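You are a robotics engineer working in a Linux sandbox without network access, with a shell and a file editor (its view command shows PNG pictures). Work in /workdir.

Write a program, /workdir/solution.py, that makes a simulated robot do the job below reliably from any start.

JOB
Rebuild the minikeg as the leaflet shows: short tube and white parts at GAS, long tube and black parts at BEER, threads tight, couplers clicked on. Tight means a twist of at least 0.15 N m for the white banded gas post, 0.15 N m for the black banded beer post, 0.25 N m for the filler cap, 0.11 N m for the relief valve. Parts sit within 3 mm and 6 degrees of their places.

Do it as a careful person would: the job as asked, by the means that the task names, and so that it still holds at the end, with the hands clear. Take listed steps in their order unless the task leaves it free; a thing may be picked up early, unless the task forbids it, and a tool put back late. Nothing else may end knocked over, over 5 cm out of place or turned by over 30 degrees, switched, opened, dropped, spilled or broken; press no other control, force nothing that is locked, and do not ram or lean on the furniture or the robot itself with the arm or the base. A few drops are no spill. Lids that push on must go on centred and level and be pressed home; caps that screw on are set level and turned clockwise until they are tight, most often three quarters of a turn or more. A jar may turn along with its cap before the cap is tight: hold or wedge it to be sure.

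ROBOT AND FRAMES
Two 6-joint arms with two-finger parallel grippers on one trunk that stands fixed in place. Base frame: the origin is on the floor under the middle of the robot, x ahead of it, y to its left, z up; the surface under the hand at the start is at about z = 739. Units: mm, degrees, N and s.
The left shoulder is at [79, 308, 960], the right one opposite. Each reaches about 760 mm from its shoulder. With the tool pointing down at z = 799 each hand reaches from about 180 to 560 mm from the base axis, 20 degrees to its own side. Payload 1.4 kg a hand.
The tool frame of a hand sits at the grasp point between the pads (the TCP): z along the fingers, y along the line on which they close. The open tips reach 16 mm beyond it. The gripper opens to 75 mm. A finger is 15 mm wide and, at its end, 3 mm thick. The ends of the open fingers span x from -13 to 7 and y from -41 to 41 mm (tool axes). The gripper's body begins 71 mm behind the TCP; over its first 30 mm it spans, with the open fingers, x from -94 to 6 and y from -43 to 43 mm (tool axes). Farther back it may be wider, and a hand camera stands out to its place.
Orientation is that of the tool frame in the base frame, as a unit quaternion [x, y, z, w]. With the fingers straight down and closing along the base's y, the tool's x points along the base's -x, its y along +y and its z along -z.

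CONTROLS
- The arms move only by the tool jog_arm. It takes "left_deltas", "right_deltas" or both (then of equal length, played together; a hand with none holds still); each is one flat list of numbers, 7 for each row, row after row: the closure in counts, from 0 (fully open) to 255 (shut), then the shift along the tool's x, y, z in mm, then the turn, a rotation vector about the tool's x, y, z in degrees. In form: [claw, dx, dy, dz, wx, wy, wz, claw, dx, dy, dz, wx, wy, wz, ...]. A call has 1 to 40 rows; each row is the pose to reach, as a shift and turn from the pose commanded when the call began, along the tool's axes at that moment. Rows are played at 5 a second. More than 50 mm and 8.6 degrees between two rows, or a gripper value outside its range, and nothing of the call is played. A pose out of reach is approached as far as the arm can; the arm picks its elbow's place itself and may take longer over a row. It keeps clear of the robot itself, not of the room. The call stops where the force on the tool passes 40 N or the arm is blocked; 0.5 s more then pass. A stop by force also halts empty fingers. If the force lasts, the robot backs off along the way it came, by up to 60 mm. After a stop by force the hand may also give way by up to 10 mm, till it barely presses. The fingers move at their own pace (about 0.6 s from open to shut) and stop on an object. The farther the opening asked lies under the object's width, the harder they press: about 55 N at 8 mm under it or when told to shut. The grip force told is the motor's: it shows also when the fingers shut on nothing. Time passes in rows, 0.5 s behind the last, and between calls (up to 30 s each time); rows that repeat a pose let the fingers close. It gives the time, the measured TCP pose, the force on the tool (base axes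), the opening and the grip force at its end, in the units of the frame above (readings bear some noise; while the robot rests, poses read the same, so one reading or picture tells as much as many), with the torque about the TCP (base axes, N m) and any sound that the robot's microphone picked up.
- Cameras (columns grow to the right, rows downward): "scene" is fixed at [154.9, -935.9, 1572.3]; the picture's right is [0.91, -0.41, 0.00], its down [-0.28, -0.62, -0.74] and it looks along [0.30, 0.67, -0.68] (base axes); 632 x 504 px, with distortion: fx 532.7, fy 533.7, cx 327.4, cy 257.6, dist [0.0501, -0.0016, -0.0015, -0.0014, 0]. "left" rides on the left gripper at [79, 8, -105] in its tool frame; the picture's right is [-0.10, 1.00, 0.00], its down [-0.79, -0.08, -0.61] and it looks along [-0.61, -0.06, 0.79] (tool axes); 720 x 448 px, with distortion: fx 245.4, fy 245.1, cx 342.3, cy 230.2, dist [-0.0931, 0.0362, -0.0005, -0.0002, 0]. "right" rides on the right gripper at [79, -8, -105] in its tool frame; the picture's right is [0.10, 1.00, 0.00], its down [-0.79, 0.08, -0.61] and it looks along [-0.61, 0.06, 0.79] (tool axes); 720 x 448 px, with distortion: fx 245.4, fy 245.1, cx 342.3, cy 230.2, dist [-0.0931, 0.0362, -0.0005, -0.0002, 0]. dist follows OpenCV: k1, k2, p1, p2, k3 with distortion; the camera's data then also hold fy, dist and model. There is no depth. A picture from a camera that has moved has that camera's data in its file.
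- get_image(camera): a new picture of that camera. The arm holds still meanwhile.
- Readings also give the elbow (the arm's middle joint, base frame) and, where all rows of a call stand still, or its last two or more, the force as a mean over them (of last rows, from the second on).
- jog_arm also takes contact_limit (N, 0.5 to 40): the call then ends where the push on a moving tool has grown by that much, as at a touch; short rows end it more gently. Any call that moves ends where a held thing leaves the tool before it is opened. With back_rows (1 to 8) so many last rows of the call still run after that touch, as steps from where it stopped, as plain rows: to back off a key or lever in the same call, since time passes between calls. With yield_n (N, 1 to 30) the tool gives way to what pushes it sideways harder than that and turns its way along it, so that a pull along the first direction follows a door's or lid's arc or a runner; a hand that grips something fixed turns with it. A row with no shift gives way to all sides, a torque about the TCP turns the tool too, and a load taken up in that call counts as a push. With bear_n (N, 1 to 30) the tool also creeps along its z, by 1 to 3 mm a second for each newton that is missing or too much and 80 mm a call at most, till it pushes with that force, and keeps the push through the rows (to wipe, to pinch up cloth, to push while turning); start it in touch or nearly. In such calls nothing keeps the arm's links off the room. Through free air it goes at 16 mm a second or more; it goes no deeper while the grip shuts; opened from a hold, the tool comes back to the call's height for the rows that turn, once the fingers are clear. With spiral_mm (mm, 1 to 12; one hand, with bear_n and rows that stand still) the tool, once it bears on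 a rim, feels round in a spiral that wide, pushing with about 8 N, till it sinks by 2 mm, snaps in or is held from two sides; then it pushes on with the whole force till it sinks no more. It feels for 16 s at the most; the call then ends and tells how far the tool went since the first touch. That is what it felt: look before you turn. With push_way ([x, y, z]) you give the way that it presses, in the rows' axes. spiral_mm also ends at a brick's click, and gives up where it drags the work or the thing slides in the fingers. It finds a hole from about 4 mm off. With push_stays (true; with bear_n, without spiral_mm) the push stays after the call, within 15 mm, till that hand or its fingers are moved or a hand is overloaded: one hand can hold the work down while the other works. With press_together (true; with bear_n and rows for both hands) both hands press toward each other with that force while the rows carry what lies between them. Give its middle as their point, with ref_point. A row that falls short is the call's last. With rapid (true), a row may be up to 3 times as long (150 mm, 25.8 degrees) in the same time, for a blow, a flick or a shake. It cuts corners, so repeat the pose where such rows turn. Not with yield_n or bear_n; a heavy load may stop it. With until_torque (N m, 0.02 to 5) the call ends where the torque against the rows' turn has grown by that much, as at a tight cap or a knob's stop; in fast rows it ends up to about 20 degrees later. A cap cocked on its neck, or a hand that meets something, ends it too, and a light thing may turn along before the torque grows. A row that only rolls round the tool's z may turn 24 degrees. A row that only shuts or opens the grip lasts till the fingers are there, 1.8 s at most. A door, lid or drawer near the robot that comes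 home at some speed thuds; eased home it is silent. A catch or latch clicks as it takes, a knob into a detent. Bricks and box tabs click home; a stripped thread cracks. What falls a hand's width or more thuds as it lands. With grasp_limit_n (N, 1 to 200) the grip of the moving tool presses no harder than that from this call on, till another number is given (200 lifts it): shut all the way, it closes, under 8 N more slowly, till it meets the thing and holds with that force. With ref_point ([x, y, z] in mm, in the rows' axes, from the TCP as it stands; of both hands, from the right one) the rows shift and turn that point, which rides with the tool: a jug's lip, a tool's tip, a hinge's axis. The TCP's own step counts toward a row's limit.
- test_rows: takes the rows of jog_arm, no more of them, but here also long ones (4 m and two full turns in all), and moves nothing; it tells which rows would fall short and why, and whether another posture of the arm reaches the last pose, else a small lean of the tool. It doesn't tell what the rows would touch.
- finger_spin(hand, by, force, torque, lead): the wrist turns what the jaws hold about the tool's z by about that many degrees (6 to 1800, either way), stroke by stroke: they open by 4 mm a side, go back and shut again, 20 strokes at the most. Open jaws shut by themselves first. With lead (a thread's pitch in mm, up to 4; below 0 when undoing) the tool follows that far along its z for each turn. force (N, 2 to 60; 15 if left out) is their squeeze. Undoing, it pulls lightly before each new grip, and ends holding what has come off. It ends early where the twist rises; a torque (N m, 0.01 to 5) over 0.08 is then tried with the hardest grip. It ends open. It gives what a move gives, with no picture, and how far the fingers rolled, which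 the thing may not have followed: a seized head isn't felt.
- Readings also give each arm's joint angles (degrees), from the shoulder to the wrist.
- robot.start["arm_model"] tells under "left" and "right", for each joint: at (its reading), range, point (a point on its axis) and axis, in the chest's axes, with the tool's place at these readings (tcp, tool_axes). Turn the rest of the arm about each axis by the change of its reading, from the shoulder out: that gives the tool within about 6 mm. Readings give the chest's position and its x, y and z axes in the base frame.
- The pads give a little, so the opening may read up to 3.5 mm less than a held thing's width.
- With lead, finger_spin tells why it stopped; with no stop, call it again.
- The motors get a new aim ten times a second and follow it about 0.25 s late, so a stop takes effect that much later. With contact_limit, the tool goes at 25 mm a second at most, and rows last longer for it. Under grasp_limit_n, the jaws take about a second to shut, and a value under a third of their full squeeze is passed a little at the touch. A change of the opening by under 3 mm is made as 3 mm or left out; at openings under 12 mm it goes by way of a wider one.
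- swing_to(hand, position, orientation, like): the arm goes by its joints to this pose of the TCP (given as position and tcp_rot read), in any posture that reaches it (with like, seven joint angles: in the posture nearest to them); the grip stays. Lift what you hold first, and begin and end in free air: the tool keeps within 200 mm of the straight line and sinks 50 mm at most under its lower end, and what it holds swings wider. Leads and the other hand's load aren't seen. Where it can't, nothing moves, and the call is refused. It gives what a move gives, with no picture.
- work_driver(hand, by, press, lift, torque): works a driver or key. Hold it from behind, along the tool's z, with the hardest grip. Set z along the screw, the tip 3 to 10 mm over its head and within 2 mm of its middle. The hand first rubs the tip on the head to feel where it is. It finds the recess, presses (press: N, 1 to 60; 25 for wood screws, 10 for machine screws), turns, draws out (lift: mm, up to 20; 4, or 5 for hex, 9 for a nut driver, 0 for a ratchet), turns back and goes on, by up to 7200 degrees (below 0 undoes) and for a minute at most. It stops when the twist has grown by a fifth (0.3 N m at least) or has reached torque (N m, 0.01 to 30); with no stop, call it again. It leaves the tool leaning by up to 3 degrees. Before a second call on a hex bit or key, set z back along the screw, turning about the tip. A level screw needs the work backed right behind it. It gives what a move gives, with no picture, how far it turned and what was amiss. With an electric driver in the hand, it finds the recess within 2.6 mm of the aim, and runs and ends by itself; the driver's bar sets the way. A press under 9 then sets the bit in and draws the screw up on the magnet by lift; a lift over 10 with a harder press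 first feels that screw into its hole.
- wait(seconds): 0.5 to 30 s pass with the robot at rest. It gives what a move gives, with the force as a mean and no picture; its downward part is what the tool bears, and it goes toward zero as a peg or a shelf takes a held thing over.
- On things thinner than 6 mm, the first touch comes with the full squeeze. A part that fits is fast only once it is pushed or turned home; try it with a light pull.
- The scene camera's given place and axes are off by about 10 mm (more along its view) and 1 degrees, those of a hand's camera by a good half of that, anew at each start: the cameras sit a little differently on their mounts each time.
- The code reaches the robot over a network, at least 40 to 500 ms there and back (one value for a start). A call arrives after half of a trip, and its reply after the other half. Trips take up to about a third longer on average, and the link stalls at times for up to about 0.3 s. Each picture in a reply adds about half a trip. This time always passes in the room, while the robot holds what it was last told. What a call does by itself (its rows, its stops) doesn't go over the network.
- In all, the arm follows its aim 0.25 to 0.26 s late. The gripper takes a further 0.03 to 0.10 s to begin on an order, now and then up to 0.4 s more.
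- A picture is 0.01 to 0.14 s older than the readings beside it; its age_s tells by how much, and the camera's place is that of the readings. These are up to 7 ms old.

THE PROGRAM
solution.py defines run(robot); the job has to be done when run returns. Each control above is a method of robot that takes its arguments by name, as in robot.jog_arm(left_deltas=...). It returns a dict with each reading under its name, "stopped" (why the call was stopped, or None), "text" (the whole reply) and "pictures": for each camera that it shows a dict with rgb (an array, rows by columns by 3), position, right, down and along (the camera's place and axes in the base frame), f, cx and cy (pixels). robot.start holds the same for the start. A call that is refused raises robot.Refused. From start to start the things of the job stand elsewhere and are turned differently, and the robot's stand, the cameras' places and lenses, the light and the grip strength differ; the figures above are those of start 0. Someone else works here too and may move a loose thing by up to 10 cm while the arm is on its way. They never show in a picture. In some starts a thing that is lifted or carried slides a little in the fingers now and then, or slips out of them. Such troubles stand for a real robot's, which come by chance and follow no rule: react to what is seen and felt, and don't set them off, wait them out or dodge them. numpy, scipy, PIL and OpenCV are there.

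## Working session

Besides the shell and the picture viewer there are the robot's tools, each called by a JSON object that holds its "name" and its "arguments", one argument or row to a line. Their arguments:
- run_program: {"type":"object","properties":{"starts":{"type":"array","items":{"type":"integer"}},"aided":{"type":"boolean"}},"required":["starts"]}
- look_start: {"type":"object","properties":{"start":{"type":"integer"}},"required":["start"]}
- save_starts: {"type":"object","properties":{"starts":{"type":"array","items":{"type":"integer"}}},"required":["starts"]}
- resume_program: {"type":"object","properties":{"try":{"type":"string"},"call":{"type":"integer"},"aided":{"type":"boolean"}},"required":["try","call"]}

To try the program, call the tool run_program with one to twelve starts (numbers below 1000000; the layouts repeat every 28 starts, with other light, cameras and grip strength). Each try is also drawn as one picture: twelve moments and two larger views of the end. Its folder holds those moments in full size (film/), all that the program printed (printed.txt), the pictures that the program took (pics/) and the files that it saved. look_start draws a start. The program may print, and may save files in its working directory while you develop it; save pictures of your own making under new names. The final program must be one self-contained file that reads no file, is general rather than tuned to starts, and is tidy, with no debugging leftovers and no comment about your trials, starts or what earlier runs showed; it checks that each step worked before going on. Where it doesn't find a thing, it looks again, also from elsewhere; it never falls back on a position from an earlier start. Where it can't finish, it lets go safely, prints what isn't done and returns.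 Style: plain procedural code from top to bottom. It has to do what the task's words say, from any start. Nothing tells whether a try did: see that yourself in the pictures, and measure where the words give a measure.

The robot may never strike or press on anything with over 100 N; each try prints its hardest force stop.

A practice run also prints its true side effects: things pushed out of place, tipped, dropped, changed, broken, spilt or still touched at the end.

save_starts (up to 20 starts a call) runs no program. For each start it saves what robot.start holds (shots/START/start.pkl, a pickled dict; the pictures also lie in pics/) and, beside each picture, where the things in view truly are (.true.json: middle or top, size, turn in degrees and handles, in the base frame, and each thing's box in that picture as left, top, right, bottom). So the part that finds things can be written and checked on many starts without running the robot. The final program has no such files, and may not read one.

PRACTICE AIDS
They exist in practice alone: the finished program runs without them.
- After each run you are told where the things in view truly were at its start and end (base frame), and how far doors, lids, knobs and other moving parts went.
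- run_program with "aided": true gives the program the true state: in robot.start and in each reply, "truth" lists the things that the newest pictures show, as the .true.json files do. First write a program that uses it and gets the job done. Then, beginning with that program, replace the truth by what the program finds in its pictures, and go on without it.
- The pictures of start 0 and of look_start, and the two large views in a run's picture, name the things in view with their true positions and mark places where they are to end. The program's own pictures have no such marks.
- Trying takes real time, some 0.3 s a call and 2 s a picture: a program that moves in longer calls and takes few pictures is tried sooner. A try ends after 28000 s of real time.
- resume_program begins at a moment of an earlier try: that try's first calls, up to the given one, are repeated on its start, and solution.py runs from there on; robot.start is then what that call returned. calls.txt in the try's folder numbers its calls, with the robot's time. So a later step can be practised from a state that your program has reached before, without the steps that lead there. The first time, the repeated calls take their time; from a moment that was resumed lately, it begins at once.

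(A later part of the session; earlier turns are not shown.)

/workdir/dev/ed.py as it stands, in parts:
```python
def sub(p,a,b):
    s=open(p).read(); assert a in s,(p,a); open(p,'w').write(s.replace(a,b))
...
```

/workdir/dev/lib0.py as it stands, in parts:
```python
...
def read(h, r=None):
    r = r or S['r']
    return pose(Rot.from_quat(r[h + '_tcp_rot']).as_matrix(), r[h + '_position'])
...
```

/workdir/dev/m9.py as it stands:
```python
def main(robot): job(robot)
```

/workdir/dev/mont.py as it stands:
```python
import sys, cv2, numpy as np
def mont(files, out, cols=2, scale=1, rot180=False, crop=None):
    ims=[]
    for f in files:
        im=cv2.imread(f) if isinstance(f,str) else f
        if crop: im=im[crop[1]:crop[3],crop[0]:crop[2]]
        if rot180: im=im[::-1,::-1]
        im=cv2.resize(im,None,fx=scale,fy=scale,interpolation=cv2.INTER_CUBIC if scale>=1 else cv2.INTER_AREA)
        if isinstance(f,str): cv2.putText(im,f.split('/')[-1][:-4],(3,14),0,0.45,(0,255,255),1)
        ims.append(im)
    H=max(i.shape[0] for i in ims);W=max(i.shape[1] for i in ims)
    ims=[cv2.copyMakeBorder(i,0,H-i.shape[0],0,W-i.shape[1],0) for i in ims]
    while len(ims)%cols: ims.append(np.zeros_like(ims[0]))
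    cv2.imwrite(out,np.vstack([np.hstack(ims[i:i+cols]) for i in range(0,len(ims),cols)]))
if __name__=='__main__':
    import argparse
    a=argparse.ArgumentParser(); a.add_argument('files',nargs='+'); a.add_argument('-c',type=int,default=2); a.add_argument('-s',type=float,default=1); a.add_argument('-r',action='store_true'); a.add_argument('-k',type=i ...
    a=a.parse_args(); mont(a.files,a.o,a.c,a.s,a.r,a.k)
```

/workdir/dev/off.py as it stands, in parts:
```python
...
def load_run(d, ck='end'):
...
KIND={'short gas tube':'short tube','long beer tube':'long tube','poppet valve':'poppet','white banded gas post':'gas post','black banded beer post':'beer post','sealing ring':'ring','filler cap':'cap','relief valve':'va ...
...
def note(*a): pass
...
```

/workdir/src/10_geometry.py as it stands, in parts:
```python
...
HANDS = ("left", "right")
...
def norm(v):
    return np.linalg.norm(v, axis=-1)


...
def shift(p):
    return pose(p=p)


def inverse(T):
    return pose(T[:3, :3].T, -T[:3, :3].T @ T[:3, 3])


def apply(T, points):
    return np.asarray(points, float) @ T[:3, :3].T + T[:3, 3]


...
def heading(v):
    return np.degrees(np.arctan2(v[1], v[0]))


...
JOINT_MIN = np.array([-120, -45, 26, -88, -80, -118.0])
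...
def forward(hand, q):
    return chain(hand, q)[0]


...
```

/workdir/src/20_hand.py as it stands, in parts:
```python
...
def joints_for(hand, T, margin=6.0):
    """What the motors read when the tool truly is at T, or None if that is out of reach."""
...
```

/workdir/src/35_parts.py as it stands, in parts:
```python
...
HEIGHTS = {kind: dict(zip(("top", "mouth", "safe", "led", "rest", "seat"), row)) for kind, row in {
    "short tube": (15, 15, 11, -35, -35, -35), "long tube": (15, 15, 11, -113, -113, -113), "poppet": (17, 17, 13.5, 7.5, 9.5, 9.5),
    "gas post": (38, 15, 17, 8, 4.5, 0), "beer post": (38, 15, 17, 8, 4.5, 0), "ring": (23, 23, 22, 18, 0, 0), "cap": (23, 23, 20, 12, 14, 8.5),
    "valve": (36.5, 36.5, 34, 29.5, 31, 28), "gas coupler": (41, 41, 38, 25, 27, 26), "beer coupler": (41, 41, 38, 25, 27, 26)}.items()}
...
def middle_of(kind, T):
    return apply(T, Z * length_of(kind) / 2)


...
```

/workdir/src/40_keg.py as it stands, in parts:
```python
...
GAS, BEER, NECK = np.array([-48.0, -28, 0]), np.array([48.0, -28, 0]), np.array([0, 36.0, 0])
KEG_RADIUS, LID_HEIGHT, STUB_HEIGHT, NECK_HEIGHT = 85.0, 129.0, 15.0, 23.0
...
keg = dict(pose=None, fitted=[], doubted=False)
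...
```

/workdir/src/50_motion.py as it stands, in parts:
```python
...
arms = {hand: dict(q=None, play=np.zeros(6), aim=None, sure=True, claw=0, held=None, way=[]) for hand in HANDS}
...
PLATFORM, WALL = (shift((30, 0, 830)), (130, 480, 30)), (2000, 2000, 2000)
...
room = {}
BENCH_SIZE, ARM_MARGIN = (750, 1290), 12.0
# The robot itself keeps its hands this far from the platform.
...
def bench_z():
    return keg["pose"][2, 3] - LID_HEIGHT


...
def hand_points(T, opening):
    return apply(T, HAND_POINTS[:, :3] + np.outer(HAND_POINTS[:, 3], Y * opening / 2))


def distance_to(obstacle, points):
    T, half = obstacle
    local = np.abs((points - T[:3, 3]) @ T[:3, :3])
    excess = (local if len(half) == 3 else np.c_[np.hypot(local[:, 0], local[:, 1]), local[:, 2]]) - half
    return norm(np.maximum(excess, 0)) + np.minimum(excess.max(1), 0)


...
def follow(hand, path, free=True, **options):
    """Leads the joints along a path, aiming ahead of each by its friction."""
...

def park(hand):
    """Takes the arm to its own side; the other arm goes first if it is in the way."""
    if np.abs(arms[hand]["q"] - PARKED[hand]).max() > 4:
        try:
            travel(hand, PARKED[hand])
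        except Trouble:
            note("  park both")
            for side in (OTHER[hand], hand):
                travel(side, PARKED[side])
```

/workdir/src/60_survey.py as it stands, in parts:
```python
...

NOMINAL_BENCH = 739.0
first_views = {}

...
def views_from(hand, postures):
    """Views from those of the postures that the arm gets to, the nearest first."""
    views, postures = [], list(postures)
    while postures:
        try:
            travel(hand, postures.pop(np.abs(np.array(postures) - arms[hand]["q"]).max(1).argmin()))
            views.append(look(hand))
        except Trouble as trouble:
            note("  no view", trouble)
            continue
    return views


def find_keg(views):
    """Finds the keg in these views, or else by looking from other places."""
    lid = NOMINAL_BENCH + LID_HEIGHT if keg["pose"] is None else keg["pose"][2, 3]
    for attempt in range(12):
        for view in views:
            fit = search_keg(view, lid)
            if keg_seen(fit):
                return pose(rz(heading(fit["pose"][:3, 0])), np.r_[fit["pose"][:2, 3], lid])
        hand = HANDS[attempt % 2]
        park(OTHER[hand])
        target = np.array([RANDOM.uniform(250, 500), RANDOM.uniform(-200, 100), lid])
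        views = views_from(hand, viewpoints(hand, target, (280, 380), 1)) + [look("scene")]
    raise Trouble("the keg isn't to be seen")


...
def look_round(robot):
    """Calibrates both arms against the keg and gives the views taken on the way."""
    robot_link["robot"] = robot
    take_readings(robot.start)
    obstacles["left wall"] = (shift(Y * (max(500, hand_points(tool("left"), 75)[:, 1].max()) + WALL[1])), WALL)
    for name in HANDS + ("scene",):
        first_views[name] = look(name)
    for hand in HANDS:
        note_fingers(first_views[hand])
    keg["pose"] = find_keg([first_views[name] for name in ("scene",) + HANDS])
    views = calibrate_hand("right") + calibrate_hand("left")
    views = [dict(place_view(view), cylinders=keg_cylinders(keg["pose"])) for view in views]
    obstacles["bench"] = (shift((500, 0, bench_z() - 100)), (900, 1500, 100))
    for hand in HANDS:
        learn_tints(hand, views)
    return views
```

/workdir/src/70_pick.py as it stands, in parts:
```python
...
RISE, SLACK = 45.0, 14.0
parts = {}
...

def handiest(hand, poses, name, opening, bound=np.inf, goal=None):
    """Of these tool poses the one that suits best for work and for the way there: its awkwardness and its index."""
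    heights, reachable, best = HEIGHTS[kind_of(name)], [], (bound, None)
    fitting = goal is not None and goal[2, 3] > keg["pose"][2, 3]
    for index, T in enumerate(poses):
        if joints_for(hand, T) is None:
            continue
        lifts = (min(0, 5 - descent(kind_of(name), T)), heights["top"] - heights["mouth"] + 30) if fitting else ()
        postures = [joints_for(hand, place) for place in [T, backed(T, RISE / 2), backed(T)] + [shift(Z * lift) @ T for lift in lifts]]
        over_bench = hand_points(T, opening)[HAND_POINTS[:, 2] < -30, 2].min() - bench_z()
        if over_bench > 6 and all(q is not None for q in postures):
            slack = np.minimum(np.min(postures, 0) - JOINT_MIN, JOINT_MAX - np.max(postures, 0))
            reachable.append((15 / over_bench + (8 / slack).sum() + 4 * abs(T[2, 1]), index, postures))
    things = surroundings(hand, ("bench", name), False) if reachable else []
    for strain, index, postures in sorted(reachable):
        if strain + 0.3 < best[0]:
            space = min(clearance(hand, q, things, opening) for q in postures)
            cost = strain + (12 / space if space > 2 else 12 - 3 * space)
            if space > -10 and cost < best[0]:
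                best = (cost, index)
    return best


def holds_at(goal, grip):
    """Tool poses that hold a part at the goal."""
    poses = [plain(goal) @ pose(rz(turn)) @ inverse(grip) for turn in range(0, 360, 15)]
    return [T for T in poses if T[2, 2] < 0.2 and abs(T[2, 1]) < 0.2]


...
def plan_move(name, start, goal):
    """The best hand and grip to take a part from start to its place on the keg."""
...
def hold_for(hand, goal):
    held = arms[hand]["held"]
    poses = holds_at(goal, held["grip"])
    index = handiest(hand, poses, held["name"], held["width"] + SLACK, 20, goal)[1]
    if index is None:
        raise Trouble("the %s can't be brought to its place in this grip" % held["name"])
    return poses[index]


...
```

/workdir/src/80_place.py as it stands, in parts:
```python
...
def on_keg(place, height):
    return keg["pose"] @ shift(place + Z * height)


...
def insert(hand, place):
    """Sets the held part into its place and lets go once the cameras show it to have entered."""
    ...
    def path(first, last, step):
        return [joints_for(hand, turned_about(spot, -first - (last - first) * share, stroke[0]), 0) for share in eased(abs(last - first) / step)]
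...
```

```bash
cd /workdir && cat src/68_close.py; cat src/65_find.py
```

```text
# ---------------------------------------------------------------- measuring a part from close by

# Weights of lightness, redness and blueness that single out each strongly coloured material.
HUES = {RED: (0, 1, 0.6), BLUE: (0, -0.3, 1), BRASS: (0, -0.8, -0.8)}
# The least score at which a part counts as seen.
SEEN = 5.0
FINE_SKINS = {kind: skin(kind, 0.8 + radius_of(kind) / 8) for kind in PROFILES}


def edge_odds(view, centre, reach):
    """The view with the log odds that an outline runs through each pixel about the centre, stacked for eight directions."""
    half = int(min(reach * view["lens"]["f"] / apply(inverse(view["camera"]), centre)[2].clip(1), 160))
    first, grid = np.rint(pixels(view, centre)) - half, np.mgrid[:2 * half, :2 * half].T
    image = cv2.GaussianBlur(sample(view["rgb"], first + grid), (0, 0), 0.55)
    grey = image.mean(2, keepdims=True)
    gy, gx = np.gradient(np.dstack([grey, 1.3 * (image - grey)]), axis=(0, 1))
    a, b = (gx * gx - gy * gy).sum(2), 2 * (gx * gy).sum(2)
    power, way = np.hypot(a, b), np.arctan2(b, a) / 2
    across = np.dstack([np.cos(way), np.sin(way)])
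    crest = (power > sample(power, grid + across)) & (power >= sample(power, grid - across))
    edges = crest * power / (power + (1.5 + 0.025 * grey[..., 0]) ** 2 + 0.5 * cv2.GaussianBlur(power, (0, 0), 3))
    layers = [np.float32(2.5 * edges * np.cos(way - k * np.pi / 8) ** 16) for k in range(8)]
    layers = [np.log((cv2.GaussianBlur(each, (0, 0), 1) + 0.15) / (cv2.GaussianBlur(each, (0, 0), 5) + 0.19)) for each in layers]
    return dict(view, edges=np.vstack([np.pad(each[1:-1, 1:-1], 1) for each in layers]), first=first)


def pose_scores(view, kind, T, poses):
    """How well the view's edges and hues suit the part at each of these poses near T."""
    eye, size = apply(inverse(T), view["camera"][:3, 3]), view["edges"].shape[1]

    def placed(points):
        return pixels(view, points @ poses[:, :3, :3].transpose(0, 2, 1) + poses[:, None, :3, 3])
    scores, rows = np.zeros(len(poses)), part_outline(kind)(eye)
    rows = rows[visible(view, apply(T, rows[:, :3]))]
    if len(rows):
        along = pixels(view, apply(T, rows[:, :3] + rows[:, 3:6])) - pixels(view, apply(T, rows[:, :3]))
        way = np.rint(np.arctan2(along[:, 0], -along[:, 1]) * 8 / np.pi) % 8
        odds = sample(view["edges"], np.clip(placed(rows[:, :3]) - view["first"], 0, size - 1) + np.outer(way, [0, size]))
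        scores += odds @ np.minimum(norm(along) * (0.4 + radius_of(kind) / 50), 1)
    rows = FINE_SKINS[kind]
    rows = rows[np.isin(rows[:, 7], list(HUES)) & (rows[:, 3:6] @ eye > 0)]
    rows = rows[visible(view, apply(T, rows[:, :3])) & ~self_hidden(kind, rows[:, :3], eye)]
    if len(rows):
        hues = ((shades(sample(view["rgb"], placed(rows[:, :3]))) - tints[view["name"]][0]) * [HUES[each] for each in rows[:, 7]]).sum(2)
        scores += np.tanh(np.maximum(hues - 0.08, 0) / 0.3) @ (rows[:, 3:6] @ unit(eye) * rows[:, 6]) * 4 / radius_of(kind)
    return scores


def search_part(views, kind, T, spread, pivot=None):
    """The part's likeliest pose about T and its score; spread is the usual miss along the pivot's axes in mm and round them in degrees."""
    pivot = shift(middle_of(kind, T)) if pivot is None else pivot
    views = [edge_odds(view, middle_of(kind, T), length_of(kind) / 2 + radius_of(kind) + 25) for view in views]
    spread = np.asarray(spread, float)
    fine = np.minimum(np.repeat([1, 100 / (length_of(kind) + radius_of(kind))], 3), spread)
    steps, best = np.zeros((1, 6)), T
    for count, width in ((5000, None), (1500, 1.0), (500, 0.7), (400, 0.45), (300, 0.3), (300, 0.2), (200, 0.1)):
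        noise = RANDOM.normal(size=(count, 6)) * (fine * width if width else spread * RANDOM.uniform(0.5, 2.5, (count, 1)))
        steps = np.vstack([steps, steps[RANDOM.integers(len(steps), size=count)] + noise])
        moves = np.tile(np.eye(4), (len(steps), 1, 1))
        moves[:, :3, :3], moves[:, :3, 3] = Rotation.from_rotvec(steps[:, 3:], degrees=True).as_matrix(), steps[:, :3]
        poses = pivot @ moves @ inverse(pivot) @ T
        scores = sum(pose_scores(view, kind, best, poses) for view in views)
        order = np.argsort(2.5 * np.log1p((steps / (spread + 1e-6)) ** 2).sum(1) - scores)
        steps, best = steps[order[:count // 100]], poses[order[0]]
    return best, sum(pose_scores(view, kind, best, best[None]) for view in views).item()


def likeliest(fits):
    return max(fits, key=lambda entry: entry[1], default=(None, 0))


# ---------------------------------------------------------------- telling things from the bench

# How the materials look against the keg's grey lid: lightness, redness and blueness, the spread of each, and their share of the bench's colour.
LOOKS = {STEEL: [(-0.43, 0.15, -0.2, 0.27, 0.06, 0.12, 0.35), (-0.21, 0.06, -0.06, 0.27, 0.05, 0.08, 0.25), (0.13, -0.01, 0.02, 0.3, 0.04, 0.06, 0.1)],
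         WHITE: [(0.05, 0.01, -0.01, 0.25, 0.04, 0.06, 0.14), (0.42, -0.03, 0.04, 0.22, 0.03, 0.04, 0.1)],
         BLACK: [(-0.75, -0.01, 0.05, 0.38, 0.04, 0.06, 0.1), (-0.97, 0.06, -0.04, 0.35, 0.07, 0.1, 0.3)],
         RED: [(-0.27, 0.25, -0.05, 0.22, 0.11, 0.1, 0.38), (-0.55, 0.52, -0.1, 0.3, 0.17, 0.14, 0.5)],
         BLUE: [(-0.59, -0.24, 0.46, 0.3, 0.14, 0.14, 0.1), (-0.39, 0.0, 0.19, 0.28, 0.09, 0.15, 0.4)],
         BRASS: [(-0.3, 0.15, -0.51, 0.3, 0.07, 0.25, 0.34), (-0.7, 0.2, -0.78, 0.3, 0.1, 0.38, 0.47)]}
# The same for the bench against its own smoothed picture.
LIT, SHADED, DARK = (0, 0, 0, 0.06, 0.016, 0.022), (-0.25, 0.02, -0.02, 0.22, 0.025, 0.045), (0, 0, 0, 0.13, 0.03, 0.05)
ODDS_STEP, CELL = 0.025, 2.0
MAP_XS, MAP_YS = np.arange(110, 860, CELL), np.arange(-760, 620, CELL)
# Half sizes of the things that stay on the bench.
RACK, BLOCK, LEAFLET = np.array([30, 60, 18.0]), np.array([25, 70, 9.0]), np.array([150, 210, 1.0])
LEAFLET_SLOPE, RACK_HOLE, RACK_FLOOR = 60.0, 32.0, 6.0
tints = {}


def shades(rgb):
    """Lightness, redness and blueness."""
    return np.log(np.float32(rgb) + 8) @ np.array([[1 / 3, 1, 0], [1 / 3, -1, -1], [1 / 3, 0, 1]], np.float32)


def learn_tints(hand, views):
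    """Notes how this hand's camera renders the keg's lid and the bench."""
    lid = apply(keg["pose"], np.vstack([circle(74, spacing=10), circle(8, -20 * Y)])[:, :3])
    bench = corners(range(250, 600, 20), range(-400, 400, 20), [bench_z()])
    tints[hand] = [np.median(np.vstack([shades(sample(view["rgb"], pixels(view, points[None])))[0, visible(view, points)]
                                        for view in views if view["name"] == hand]), axis=0) for points in (lid, bench)]


def smoothed(small, weight, width, otherwise):
    sums = cv2.GaussianBlur(np.dstack([small * weight[..., None], weight]), (0, 0), width)
    return (sums[..., :3] + 0.02 * otherwise) / (sums[..., 3:] + 0.02)


def bell(image, row):
    row = np.array(row, np.float32)
    return np.exp(-0.5 * np.minimum((image - row[:3]) ** 2 @ row[3:] ** -2, 60)) / row[3:].prod()


def judge_colours(view):
    """Adds to the view, for each pixel, the chance that it isn't bench and the log odds of each material."""
    grey, wood = tints[view["name"]]
    image = shades(cv2.GaussianBlur(np.float32(view["rgb"]), (0, 0), 0.6))
    small, size, lit, hue = image[2::4, 2::4], image.shape[1::-1], wood, norm((wood - grey)[1:])
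    scale = np.maximum(1, np.abs(wood - grey) * np.float32([0, 3, 3.5]))
    for width, loose in ((25, 0.4), (10, 0.2), (5, 0.12), (3, 0.1)):
        lit = smoothed(small, np.exp(-0.5 * norm((small - lit) / scale / np.float32([loose, 0.04, 0.06])) ** 2), width, lit)
    rest, local = (image - cv2.resize(lit, size)) / scale, shades(cv2.medianBlur(view["rgb"], 31))
    dark = (norm((local - 1.2 * wood + 0.2 * grey)[..., 1:]) < 0.45 * hue) & (local[..., 0] < wood[0] - 0.25)
    bench = 0.7 * bell(rest, LIT) + 0.3 * bell(rest, SHADED) + 0.5 * dark * bell((image - local) / scale, DARK)
    light = cv2.resize(smoothed(small, np.float32(bench[2::4, 2::4] > 200), 3, lit), size)
    own = image - grey - (light - wood) * np.float32([1, 0, 0])
    each = np.dstack([bench] + [1 + sum(bell(own - row[6] * (wood - grey), row[:6]) for row in rows) / len(rows) for rows in LOOKS.values()])
    other = 0.5 * each[..., 1:].mean(2) + 2.5
    view.update(strange=np.float16(other / (bench + other)), odds=np.int8(np.rint(np.log(0.15 + each / (bench + other)[..., None]) / ODDS_STEP)))


def bench_view(view):
    """The view with its colours judged, and with the pixels marked at which the bench could show."""
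    if "odds" not in view:
        judge_colours(view)
    view = dict(place_view(view, 3.0), cylinders=keg_cylinders(keg["pose"]), open=np.ones(view["strange"].shape, np.uint8))
    height, width = view["open"].shape
    eye, ways = view["camera"][:3, 3], rays(view, np.mgrid[1.5:width:4, 1.5:height:4].T)
    view["ground"] = np.float32(eye + ways * (bench_z() - eye[2]) / np.minimum(ways[:, 2:], -0.01))
    screen_off(view, view["hulls"], [(T, radius + 5, low, high + 5) for T, radius, low, high in view["cylinders"]])
    return view


def screen_off(view, hulls, cylinders=()):
    """Marks the pixels at which these bodies hide the bench."""
    free = visible(dict(view, hulls=hulls, cylinders=cylinders), view["ground"]).reshape(view["open"][2::4, 2::4].shape)
    view["open"] &= cv2.resize(free.astype(np.uint8), view["open"].shape[::-1])


def box_hull(T, half, margin):
    return T, np.c_[np.r_[np.eye(3), -np.eye(3)], -np.r_[half, half]], margin


def screen_off_box(views, T, half):
    for view in views:
        view["hulls"] = view["hulls"] + [box_hull(T, half, 0.0)]
        screen_off(view, [box_hull(T, half, 3.0)])


def screen_off_part(views, kind, T):
    for view in views:
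        uv = pixels(view, apply(T, SKINS[kind][:, :3]))
        for u, v in uv[in_frame(view, uv)]:
            cv2.circle(view["open"], (round(u), round(v)), round(1000 / norm(view["camera"][:3, 3] - T[:3, 3])), 0, -1)


def layer(views, z, image_of, measure):
    """The mean over the views of what measure makes of their images when they are laid onto a level plane."""
    grid = corners(MAP_XS, MAP_YS, [z]).reshape(len(MAP_XS), -1, 3)
    total, weights = 0, 0.3
    for view in views:
        uv = pixels(view, grid)
        shown = sample(view["open"], uv) * in_frame(view, uv)
        weight = (shown * sight_worth(view, grid, uv))[..., None]
        total, weights = total + weight * np.dstack(measure(sample(image_of(view), uv), shown)), weights + weight
    return total / weights


def edge_ways(flat, shown):
    """The strength of edges, split by their doubled direction."""
    flat = cv2.GaussianBlur(flat * np.float32([1, 3, 2]), (0, 0), 1)
    gx, gy = np.gradient(flat, axis=(0, 1))
    total = (gx ** 2 + gy ** 2).sum(2) + 0.04 ** 2
    return [(gx ** 2 - gy ** 2).sum(2) / total, 2 * (gx * gy).sum(2) / total]


def search_pattern(maps, points, weights_at, yaws):
    """The likeliest places and turns on the bench for weighted points to lie on the maps."""
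    guesses, reach = [], int(norm(points).max() / CELL) + 2
    for yaw in yaws:
        kernel = np.zeros((2 * reach + 1, 2 * reach + 1, maps.shape[2]), np.float32)
        np.add.at(kernel, tuple(np.rint(rz(yaw) @ points.T / CELL)[:2].astype(int) + reach), weights_at(yaw))
        total = sum(cv2.filter2D(maps[..., k], -1, kernel[..., k], borderType=cv2.BORDER_CONSTANT) for k in range(maps.shape[2]))
        i, j = np.unravel_index(total.argmax(), total.shape)
        guesses.append((total[i, j], yaw, MAP_XS[i], MAP_YS[j]))
    return [pose(rz(yaw), (x, y, bench_z())) for _, yaw, x, y in sorted(guesses)[-4:]]


def fit_box(views, guesses, half):
    """Fits a box that stands on the bench near one of the guesses."""
    def outline(eye):
        return np.vstack([line(a, b, 0, half[1] / 12) for a, b in itertools.combinations(corners(*zip(-half, half)), 2)
                          if (a == b).sum() == 2 and (eye * np.sign(a) > half - 1e-3)[a == b].any()])

    def fit(views, T, spread, reaches):
        return fit_outline(views, outline, T, np.diag(spread) @ np.kron(np.eye(2), T[:3, :3]), reaches)
    fits = []
    for T in guesses:
        best = best_views(views, apply(T, corners(*zip(-half, half))), 5)
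        T = fit(best, T, [5, 5, 1, 0, 0, 3], (12, 5))["pose"]
        fits.append((np.mean([fit([view], T, [2, 2, 1, 0.3, 0.3, 0.5], (4, 2))["match"] for view in best] + [0]), T))
    match, T = max(fits, key=lambda entry: entry[0])
    note("box", half, match)
    return T


def best_views(views, points, count):
    shown = np.array([coverage(view, points) / norm(view["camera"][:3, 3] - points) for view in views])
    worth = shown.mean(1) * (shown > 0).mean(1) ** 3
    return [views[k] for k in np.argsort(-worth)[:count] if worth[k] > 0.2 * worth.max()]


def find_room(views):
    """Finds the bench's front edge and its ends, and puts what borders on the bench on the map."""
    cell, (depth, length) = 5.0, BENCH_SIZE
    xs, ys = np.arange(0, 700, cell), np.arange(-1100, 900, cell)
    total, count, guesses = 0, 0.5, []
    for view in views:
        flat, shown = top_view(view, np.dstack([(0.5 - view["strange"]) * view["open"], view["open"]]), xs, ys, bench_z())
        total, count = total + flat[..., 0] * shown, count + flat[..., 1] * shown
    for yaw in np.arange(-20, 20, 0.5):
        strips = np.rint(corners(xs, ys, [0]) @ rz(yaw) / cell).astype(int).T[:2] + 300
        front, side = [np.convolve(np.bincount(each, (total / count).ravel(), 600), np.repeat([1, -1], 4), "same") for each in strips]
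        ends = np.roll(side, int(length / cell)) - side
        guesses.append((front.max() + ends.max(), yaw, cell * (front.argmax() - 300), cell * (ends.argmax() - 300)))
    _, yaw, front, left = max(guesses)
    note("room", yaw, front, left)
    T = room["corner"] = pose(rz(yaw)) @ shift((front, left, bench_z()))
    obstacles.update({"left wall": (T @ shift(Y * (35 + WALL[1])), WALL), "next bench": (T @ shift(-Y * (length + 100 + WALL[1])), WALL),
                      "back wall": (T @ shift(X * (depth + WALL[0])), WALL), "tins": (T @ shift(X * depth), (180, 260, 600))})


def find_furniture(views):
    """Puts the room, the leaflet, the parts block and the tube rack on the map."""
    if not room:
        fit_platform(views)
    screen_off_box(views, *obstacles["platform"])
    if not room:
        find_room(views)
    points = corners(np.arange(-29, 30, 2), np.arange(-259, 260, 2), [0])
    weights = np.where((points[:, :1] > 0) & (np.abs(points[:, 1:2]) < LEAFLET[1]), 1.0, -1.0)
    feet = search_pattern(layer(views, bench_z() + 3, lambda view: view["strange"], lambda flat, shown: [flat - 0.5]), points, lambda yaw: weights, range(-45, 46, 2))
    T = fit_box(views, [foot @ pose(ry(-LEAFLET_SLOPE), 2 * Z) @ shift(X * LEAFLET[0]) for foot in feet], LEAFLET)
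    obstacles["leaflet"] = (T @ shift(-85 * Z), LEAFLET + [3, 5, 87])
    screen_off_box(views, *obstacles["leaflet"])
    for name, half in (("block", BLOCK), ("rack", RACK)):
        ends = corners((-1, 1), (-1, 1), [0])[[0, 1, 3, 2, 0]] * half
        rows = np.vstack([line(a, b, 0, norm(b - a) / 60) for a, b in zip(ends, ends[1:])])
        edges = layer(views, bench_z() + 2 * half[2], lambda view: shades(view["rgb"]), edge_ways)
        feet = search_pattern(edges, rows[:, :3], lambda yaw: -np.c_[cos_sin(2 * (heading(rows[:, 3:].T) + yaw))], range(-90, 90, 4))
        obstacles[name] = (fit_box(views, [foot @ shift(Z * half[2]) for foot in feet], half), half)
        screen_off_box(views, *obstacles[name])


# ---------------------------------------------------------------- finding the parts

def stances(kind):
    """The tilts at which a part can rest."""
    return [0] * (kind != "valve") + [tilt for each, tilt in LYING_TILT.items() if each == kind]


def likely_places(views, z, inner, outer):
    """The places at this height where a ring or disc of this size stands out from the bench."""
    def spots(flat, shown):
        flat = cv2.morphologyEx(flat * shown, cv2.MORPH_TOPHAT, np.ones((37, 37)))
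        return [cv2.dilate(ring_mean(flat, inner / CELL, outer / CELL) - ring_mean(flat, (outer + 3) / CELL, (outer + 25) / CELL), np.ones((5, 5)))]
    total = cv2.GaussianBlur(layer(views, z, lambda view: view["strange"], spots), (0, 0), 1.5)
    peaks = np.argwhere((total == cv2.dilate(total, np.ones((11, 11)))) & (total > 0.3))
    places = [(MAP_XS[i], MAP_YS[j], total[i, j]) for i, j in sorted(peaks, key=lambda peak: -total[tuple(peak)])]
    return [place for place in places if from_edge(place) > 12][:25]


def colour_scores(view, kind, poses, offsets):
    """How well the view's colours suit the part at each of these poses, shifted by each offset: log odds times square mm."""
    rows, middle, eye = SKINS[kind], middle_of(kind, poses[0]), view["camera"][:3, 3]
    points = np.array([apply(T, rows[:, :3]) for T in poses])
    areas = np.array([np.maximum(rows[:, 3:6] @ T[:3, :3].T @ unit(eye - middle), 0) for T in poses])
    which, index = np.nonzero(areas)
    areas = areas[which, index] * rows[index, 6]
    uv = np.rint(pixels(view, points[which, index])[:, None] + pixels(view, middle + offsets) - pixels(view, middle)).astype(int)
    uv = np.clip(uv, 0, np.array(view["rgb"].shape[1::-1]) - 1)
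    odds = view["odds"][uv[..., 1], uv[..., 0], rows[index, 7:].astype(int)] * view["open"][uv[..., 1], uv[..., 0]]
    return ((which == np.arange(len(poses))[:, None]) * areas) @ odds * ODDS_STEP


def match_colours(views, kind, T):
    """The pose about T at which the part suits the views' colours best, and its score."""
    bulk = apply(T, np.average(SKINS[kind][:, :3], 0, SKINS[kind][:, 6]))
    poses = [T] if upright(T) else [turned_about(middle_of(kind, T), yaw, shift((middle_of(kind, T) - bulk) * [1, 1, 0]) @ T) for yaw in range(0, 360, 15)]
    steps = np.linspace(-1, 1, 7) * (7 if upright(T) else min(length_of(kind) / 3.5, 12))
    offsets = corners(steps, steps, [0])
    slack = np.maximum(norm(offsets[:, None] - offsets) - 3, 0) ** 2 * 0.5 * radius_of(kind)
    total = sum((colour_scores(view, kind, poses, offsets)[:, None] - slack).max(2) for view in views) / (len(views) + 0.5)
    i, j = np.unravel_index(total.argmax(), total.shape)
    return total[i, j], shift(offsets[j]) @ poses[i]


def twin_of(kind):
    return kind.replace("gas", "beer") if "gas" in kind else kind.replace("beer", "gas")


def appraise(view, kind, T):
    """Fits the part to one view; adds the colours' score, that of its twin, that of its edges, and the share of bare bench round it."""
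    fit = fit_part([view], kind, T, (3.5, 3.5, 0.1, 0.1, 0.1, 5), (8, 3, 2))
    middle = middle_of(kind, fit["pose"])
    halo = circle(np.hypot(length_of(kind) / 2, radius_of(kind)) + 4)[:, :3] @ turn_onto(Z, view["camera"][:3, 3] - middle).T + middle
    colour, twin = [colour_scores(view, each, [fit["pose"]], np.zeros((1, 3))).item() for each in (kind, twin_of(kind))]
    score = pose_scores(edge_odds(view, middle, length_of(kind) / 2 + radius_of(kind) + 25), kind, fit["pose"], fit["pose"][None]).item()
    return dict(fit, colour=colour, twin=twin, score=score, bare=1 - sample(view["strange"] * view["open"], pixels(view, halo[None])).mean())


def has_room(kind, T):
    """Whether a part at T would be clear of all that has been found."""
    axis = apply(T, np.outer(np.linspace(0.3 if upright(T) else 0.1, 0.9, 9), Z * length_of(kind)))
    things = surroundings("left", ("bench", "ring", "unseen"), False)
    if kind == "poppet" and "ring" in parts and np.abs(norm((axis - parts["ring"]["pose"][:3, 3])[:, :2]) - 24.5).min() < 5:
        return False
    return kind == "ring" or min(distance_to(thing, axis).min() for thing in things) > 1


def guesses_for(views, kind, tilt, places):
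    """The likeliest poses for a part at this tilt, each with its weight and the views that show it best."""
    height, racked = radius_of(kind) if tilt else length_of(kind), kind == "long tube" and not tilt
    mark = (bench_z() + min((10, 24, 52, 75), key=lambda z: abs(z - height)), 22 * (kind == "ring"), min((6, 12, 27), key=lambda r: abs(r - radius_of(kind))))
    if mark not in places:
        holes = [(x, y, 1.0) for x, y, _ in apply(obstacles["rack"][0], [RACK_HOLE * Y, -RACK_HOLE * Y])]
        places[mark] = holes if racked else likely_places(views, *mark)
    guesses = []
    for x, y, salience in places[mark]:
        best = best_views(views, (x, y, mark[0]) + corners((-1, 1), (-1, 1), [0]) * (mark[2] + 2), 4)
        if best:
            score, T = match_colours(best, kind, shift(Z * RACK_FLOOR * racked) @ resting(kind, (x, y), 0, tilt))
            usual = 0.4 if tilt and radius_of(kind) < 8 else 1.0
            if has_room(kind, T) and (score > 0 or radius_of(kind) < 11):
                guesses.append((max(score, 100) ** 0.5 * salience ** 2 * usual * len(best) / (len(best) + 1), T, best))
    return sorted(guesses, key=lambda guess: -guess[0])[:6]


def find_parts(views, names):
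    """Puts the parts that the views show on the map, the large ones first; gives the places that deserve another look."""
    places, doubtful = {}, []
    for large in (True, False):
        found = []
        for kind in [kind for kind in PROFILES if kind in map(kind_of, names) and (radius_of(kind) > 8) == large]:
            for weight, T, best in [guess for tilt in stances(kind) for guess in guesses_for(views, kind, tilt, places)]:
                fits = [appraise(view, kind, T) for view in best]
                match, colour, twin, score, bare = [np.mean([fit[key] for fit in fits]) for key in ("match", "colour", "twin", "score", "bare")]
                merit = weight * (match - 0.35) * bare ** 2 * (0.6 + 0.5 * np.tanh((score - SEEN) / 8))
                if "ALL" in globals(): ALL.append(dict(kind=kind, pose=fits[0]["pose"], score=np.mean([f["score"] for f in fits]), mk=weight, n=len(best), match=match, colour=colour, bare=bare, f=10*merit*(colour>=twin)))
                if match > 0.42 and bare > 0.55 and colour >= twin and score > -SEEN:
                    found.append((merit, kind, fits[0]["pose"]))
        for merit, kind, T in sorted(found, key=lambda entry: -entry[0]):
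            for name in [name for name in names if kind_of(name) == kind and name not in parts and has_room(kind, T)][:1]:
                put_down_on_map(name, kind, T)
                screen_off_part(views, kind, T)
                doubtful += [middle_of(kind, T)] * int(merit < (1.5 if large else 0.7))
    if any(name not in parts for name in names):
        things = surroundings("left", ("bench", "unseen"), False)
        for _, *spot in sorted((-salience, x, y, mark[0]) for mark in places for x, y, salience in places[mark]):
            if min(distance_to(thing, np.array([spot]))[0] for thing in things) > 8 and all(norm(spot - other) > 50 for other in doubtful):
                doubtful.append(np.array(spot))
    return doubtful[:6]


def look_closely(spot):
    hand = "left" if spot[1] > 0 else "right"
    park(OTHER[hand])
    choices = viewpoints(hand, spot, (170, 280), 12, aside=35)
    points = spot + corners((-25, 0, 25), (-25, 0, 25), [0])
    return views_from(hand, sorted(choices, key=lambda q: -coverage(imagined(hand, q), points).sum())[:2])


def survey(names, views):
    """Looks over the bench till these parts are on the map, or three rounds haven't shown them."""
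    obstacles["unseen"] = (shift((500, 0, bench_z() + 45)), (900, 1500, 100))
    for attempt in range(3):
        for name in list(parts):
            take_off_map(name)
        for hand in HANDS if attempt != 1 else ():
            park(OTHER[hand])
            views = views + sweep(hand, views if attempt == 0 else [])
        judged = [bench_view(view) for view in views]
        find_furniture(judged)
        spots = find_parts(judged, names)
        note("survey", len(views), [name for name in names if name not in parts], np.round(spots))
        if attempt == 2 or len(parts) == len(names) and (attempt or not spots):
            break
        views = views + [view for spot in spots for view in look_closely(spot)]
    del obstacles["unseen"]
```

```bash
cd /workdir && cat > dev/q1.py <<'E'
exec(open('/workdir/dev/off.py').read())
for run,ck,name,n in (('038_start20','cap','valve',528),('038_start22','valve','gas coupler',610)):
    L=load_run(run,ck); 
    print(run,'map',middle_of(name,parts[name]['pose']),heading(parts[name]['pose'][:3,2]))
    last=None
    for c in L['calls']:
        for t in c['r'].get('truth') or []:
            if KIND.get(t['name'])==name and (last is None or norm(np.array(t['centre'])-last)>2) and c['n']<n+70:
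                print(' ',c['n'],t['centre'],t['yaw']); last=np.array(t['centre'])
E
python3 dev/q1.py
```

```text
038_start20 map [376.89  34.27 758.73] -48.92159721565269
  1 [375.0, 29.0, 758.0] 44.0
  527 [322.0, 23.0, 758.0] 57.0
  592 [315.0, 39.0, 798.0] 57.0
  593 [403.0, 326.0, 802.0] -159.0
  594 [397.0, 335.0, 764.0] -158.0
  595 [398.0, 336.0, 758.0] -158.0
038_start22 map [ 487.52 -136.69  746.08] -151.20806290944955
  1 [490.0, -137.0, 744.0] -152.0
  609 [443.0, -171.0, 744.0] 130.0
  674 [415.0, -191.0, 773.0] 130.0
  675 [433.0, 58.0, 959.0] -127.0
  676 [433.0, 59.0, 942.0] -127.0
```

```bash
cd /workdir && cat > dev/q2.py <<'E'
exec(open('/workdir/dev/off.py').read())
L=load_run('038_start15','beer post')
goal=on_keg(NECK,HEIGHTS['ring']['mouth'])
p=plan_move('ring',parts['ring']['pose'],goal)
print(p['cost'],p['style'],p['hand'])
for T in holds_at(goal,p['grip']):
    q=joints_for('right',T,-5)
    if q is not None: print(q,[None if x is None else x.round(0) for x in [joints_for('right',shift(Z*45)@T,-5)]],handiest('right',[T],'ring',20,np.inf,goal))
E
python3 dev/q2.py
```

```text
9.39241309455529 (15, 0) right
[28.52 54.7  37.29 74.55  6.83 29.94] [None] (inf, None)
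[28.64 50.89 44.45 69.8   3.22 15.45] [None] (inf, None)
[28.57 48.16 49.43 67.1  -0.66  0.87] [array([29., 53., 29., 82., -1.,  1.])] (inf, None)
[ 28.3   46.28  52.74  66.22  -4.58 -13.91] [array([ 28.,  50.,  36.,  80.,  -5., -14.])] (np.float64(7.125993217155454), 0)
[ 27.85  45.21  54.53  67.09  -8.26 -29.02] [array([ 28.,  48.,  38.,  80.,  -8., -29.])] (np.float64(6.991856545567607), 0)
[ 27.24  44.98  54.82  69.6  -11.43 -44.54] [array([ 27.,  48.,  39.,  82., -11., -45.])] (inf, None)
[ 26.52  45.6   53.61  73.59 -13.82 -60.47] [array([ 26.,  49.,  37.,  87., -14., -61.])] (inf, None)
[ 25.75  47.11  50.87  78.81 -15.2  -76.7 ] [None] (inf, None)
[ 24.98  49.54  46.54  84.98 -15.45 -93.06] [None] (inf, None)
[  24.28   52.95   40.38   91.86  -14.55 -109.3 ] [None] (inf, None)
[28.22 60.84 25.4  82.57  9.93 44.47] [None] (inf, None)
```

```bash
cd /workdir && cat dev/ed.py && cp -r src tmp/src_bak4 && python3 - <<'E'
import sys; sys.path.insert(0,'dev')
from ed import *
sub('src/70_pick.py','def handiest(hand, poses, name, opening, bound=np.inf, goal=None):','def handiest(hand, poses, name, opening, bound=np.inf, goal=None, margin=6.0):')
sub('src/70_pick.py','        if joints_for(hand, T) is None:\n            continue','        if joints_for(hand, T, margin) is None:\n            continue')
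sub('src/70_pick.py','postures = [joints_for(hand, place) for place','postures = [joints_for(hand, place, margin) for place')
sub('src/70_pick.py','def holds_at(goal, grip):','def holds_at(goal, grip, step=15):')
sub('src/70_pick.py','@ inverse(grip) for turn in range(0, 360, 15)]','@ inverse(grip) for turn in range(0, 360, step)]')
sub('src/70_pick.py','''    poses = holds_at(goal, held["grip"])
    index = handiest(hand, poses, held["name"], held["width"] + SLACK, 20, goal)[1]''','''    poses = holds_at(goal, held["grip"], 5)
    index = handiest(hand, poses, held["name"], held["width"] + SLACK, 24, goal, 3.2)[1]''')
sub('src/50_motion.py','    return keg["pose"][2, 3] - LID_HEIGHT\n','    return NOMINAL_BENCH if keg["pose"] is None else keg["pose"][2, 3] - LID_HEIGHT\n')
sub('src/50_motion.py','BENCH_SIZE, ARM_MARGIN = (750, 1290), 12.0','NOMINAL_BENCH, BENCH_SIZE, ARM_MARGIN = 739.0, (750, 1290), 12.0')
sub('src/60_survey.py','NOMINAL_BENCH = 739.0\n','')
sub('src/60_survey.py','    lid = NOMINAL_BENCH + LID_HEIGHT if keg["pose"] is None else keg["pose"][2, 3]\n','    lid = bench_z() + LID_HEIGHT\n')
sub('src/50_motion.py','def park(hand):','''def unfold(hand):
    """Draws the hand's camera out from under the shoulder of an arm that is folded up."""
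    q = arms[hand]["q"]
    if q[1] < JOINT_MIN[1] + 5:
        follow(hand, np.linspace(q, q + [0, 25, -8, -28, 0, 0], 8)[1:])
        park(hand)


def park(hand):''')
sub('src/60_survey.py','''    for name in HANDS + ("scene",):
        first_views''','''    for hand in HANDS:
        unfold(hand)
    for name in HANDS + ("scene",):
        first_views''')
sub('src/90_job.py','''        except Trouble as trouble:
            note("TROUBLE", trouble)''','''        except Exception as trouble:
            note("TROUBLE", trouble, *[] if isinstance(trouble, Trouble) else [traceback.format_exc()])''')
sub('src/90_job.py','''    except Trouble as trouble:
        print("Giving up:", trouble)''','''    except Exception as trouble:
        note("GIVE UP", traceback.format_exc())
        print("Giving up:", trouble)''')
E
cat > dev/q3.py <<'E'
exec(open('/workdir/dev/off.py').read())
q=np.array([0.7,-51.9,163.9,28.5,1.2,-16.3])
for x in np.linspace(q, q + [0, 25, -8, -28, 0, 0], 8):
    T=forward('right',x); P=hand_points(T,75); print(x,T[:3,3],P[:,2].min().round(),apply(T,[87,0,-118]),distance_to(PLATFORM,P).min().round())
E
python3 dev/q3.py; dev/mk.sh dev/m9.py
```

```text
def sub(p,a,b):
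    s=open(p).read(); assert a in s,(p,a); open(p,'w').write(s.replace(a,b))
def between(p,a,b,new):
    s=open(p).read(); i=s.index(a); j=s.index(b,i) if b else len(s); open(p,'w').write(s[:i]+new+s[j:])
[  0.7 -51.9 163.9  28.5   1.2 -16.3] [ 242.2  -313.61  874.61] 851.0 [ 102.68 -337.25  912.92] 36.0
[  0.7  -48.33 162.76  24.5    1.2  -16.3 ] [ 256.77 -313.43  880.07] 857.0 [ 116.25 -337.09  914.53] 37.0
[  0.7  -44.76 161.61  20.5    1.2  -16.3 ] [ 271.56 -313.25  885.08] 862.0 [ 130.15 -336.92  915.67] 39.0
[  0.7  -41.19 160.47  16.5    1.2  -16.3 ] [ 286.53 -313.06  889.62] 866.0 [ 144.34 -336.75  916.31] 40.0
[  0.7  -37.61 159.33  12.5    1.2  -16.3 ] [ 301.64 -312.88  893.66] 871.0 [ 158.77 -336.57  916.44] 40.0
[  0.7  -34.04 158.19   8.5    1.2  -16.3 ] [ 316.84 -312.69  897.18] 874.0 [ 173.39 -336.39  916.03] 42.0
[  0.7  -30.47 157.04   4.5    1.2  -16.3 ] [ 332.07 -312.51  900.16] 877.0 [ 188.17 -336.21  915.05] 42.0
[  0.7 -26.9 155.9   0.5   1.2 -16.3] [ 347.3  -312.32  902.56] 880.0 [ 203.03 -336.03  913.5 ] 47.0
2376 solution.py
```

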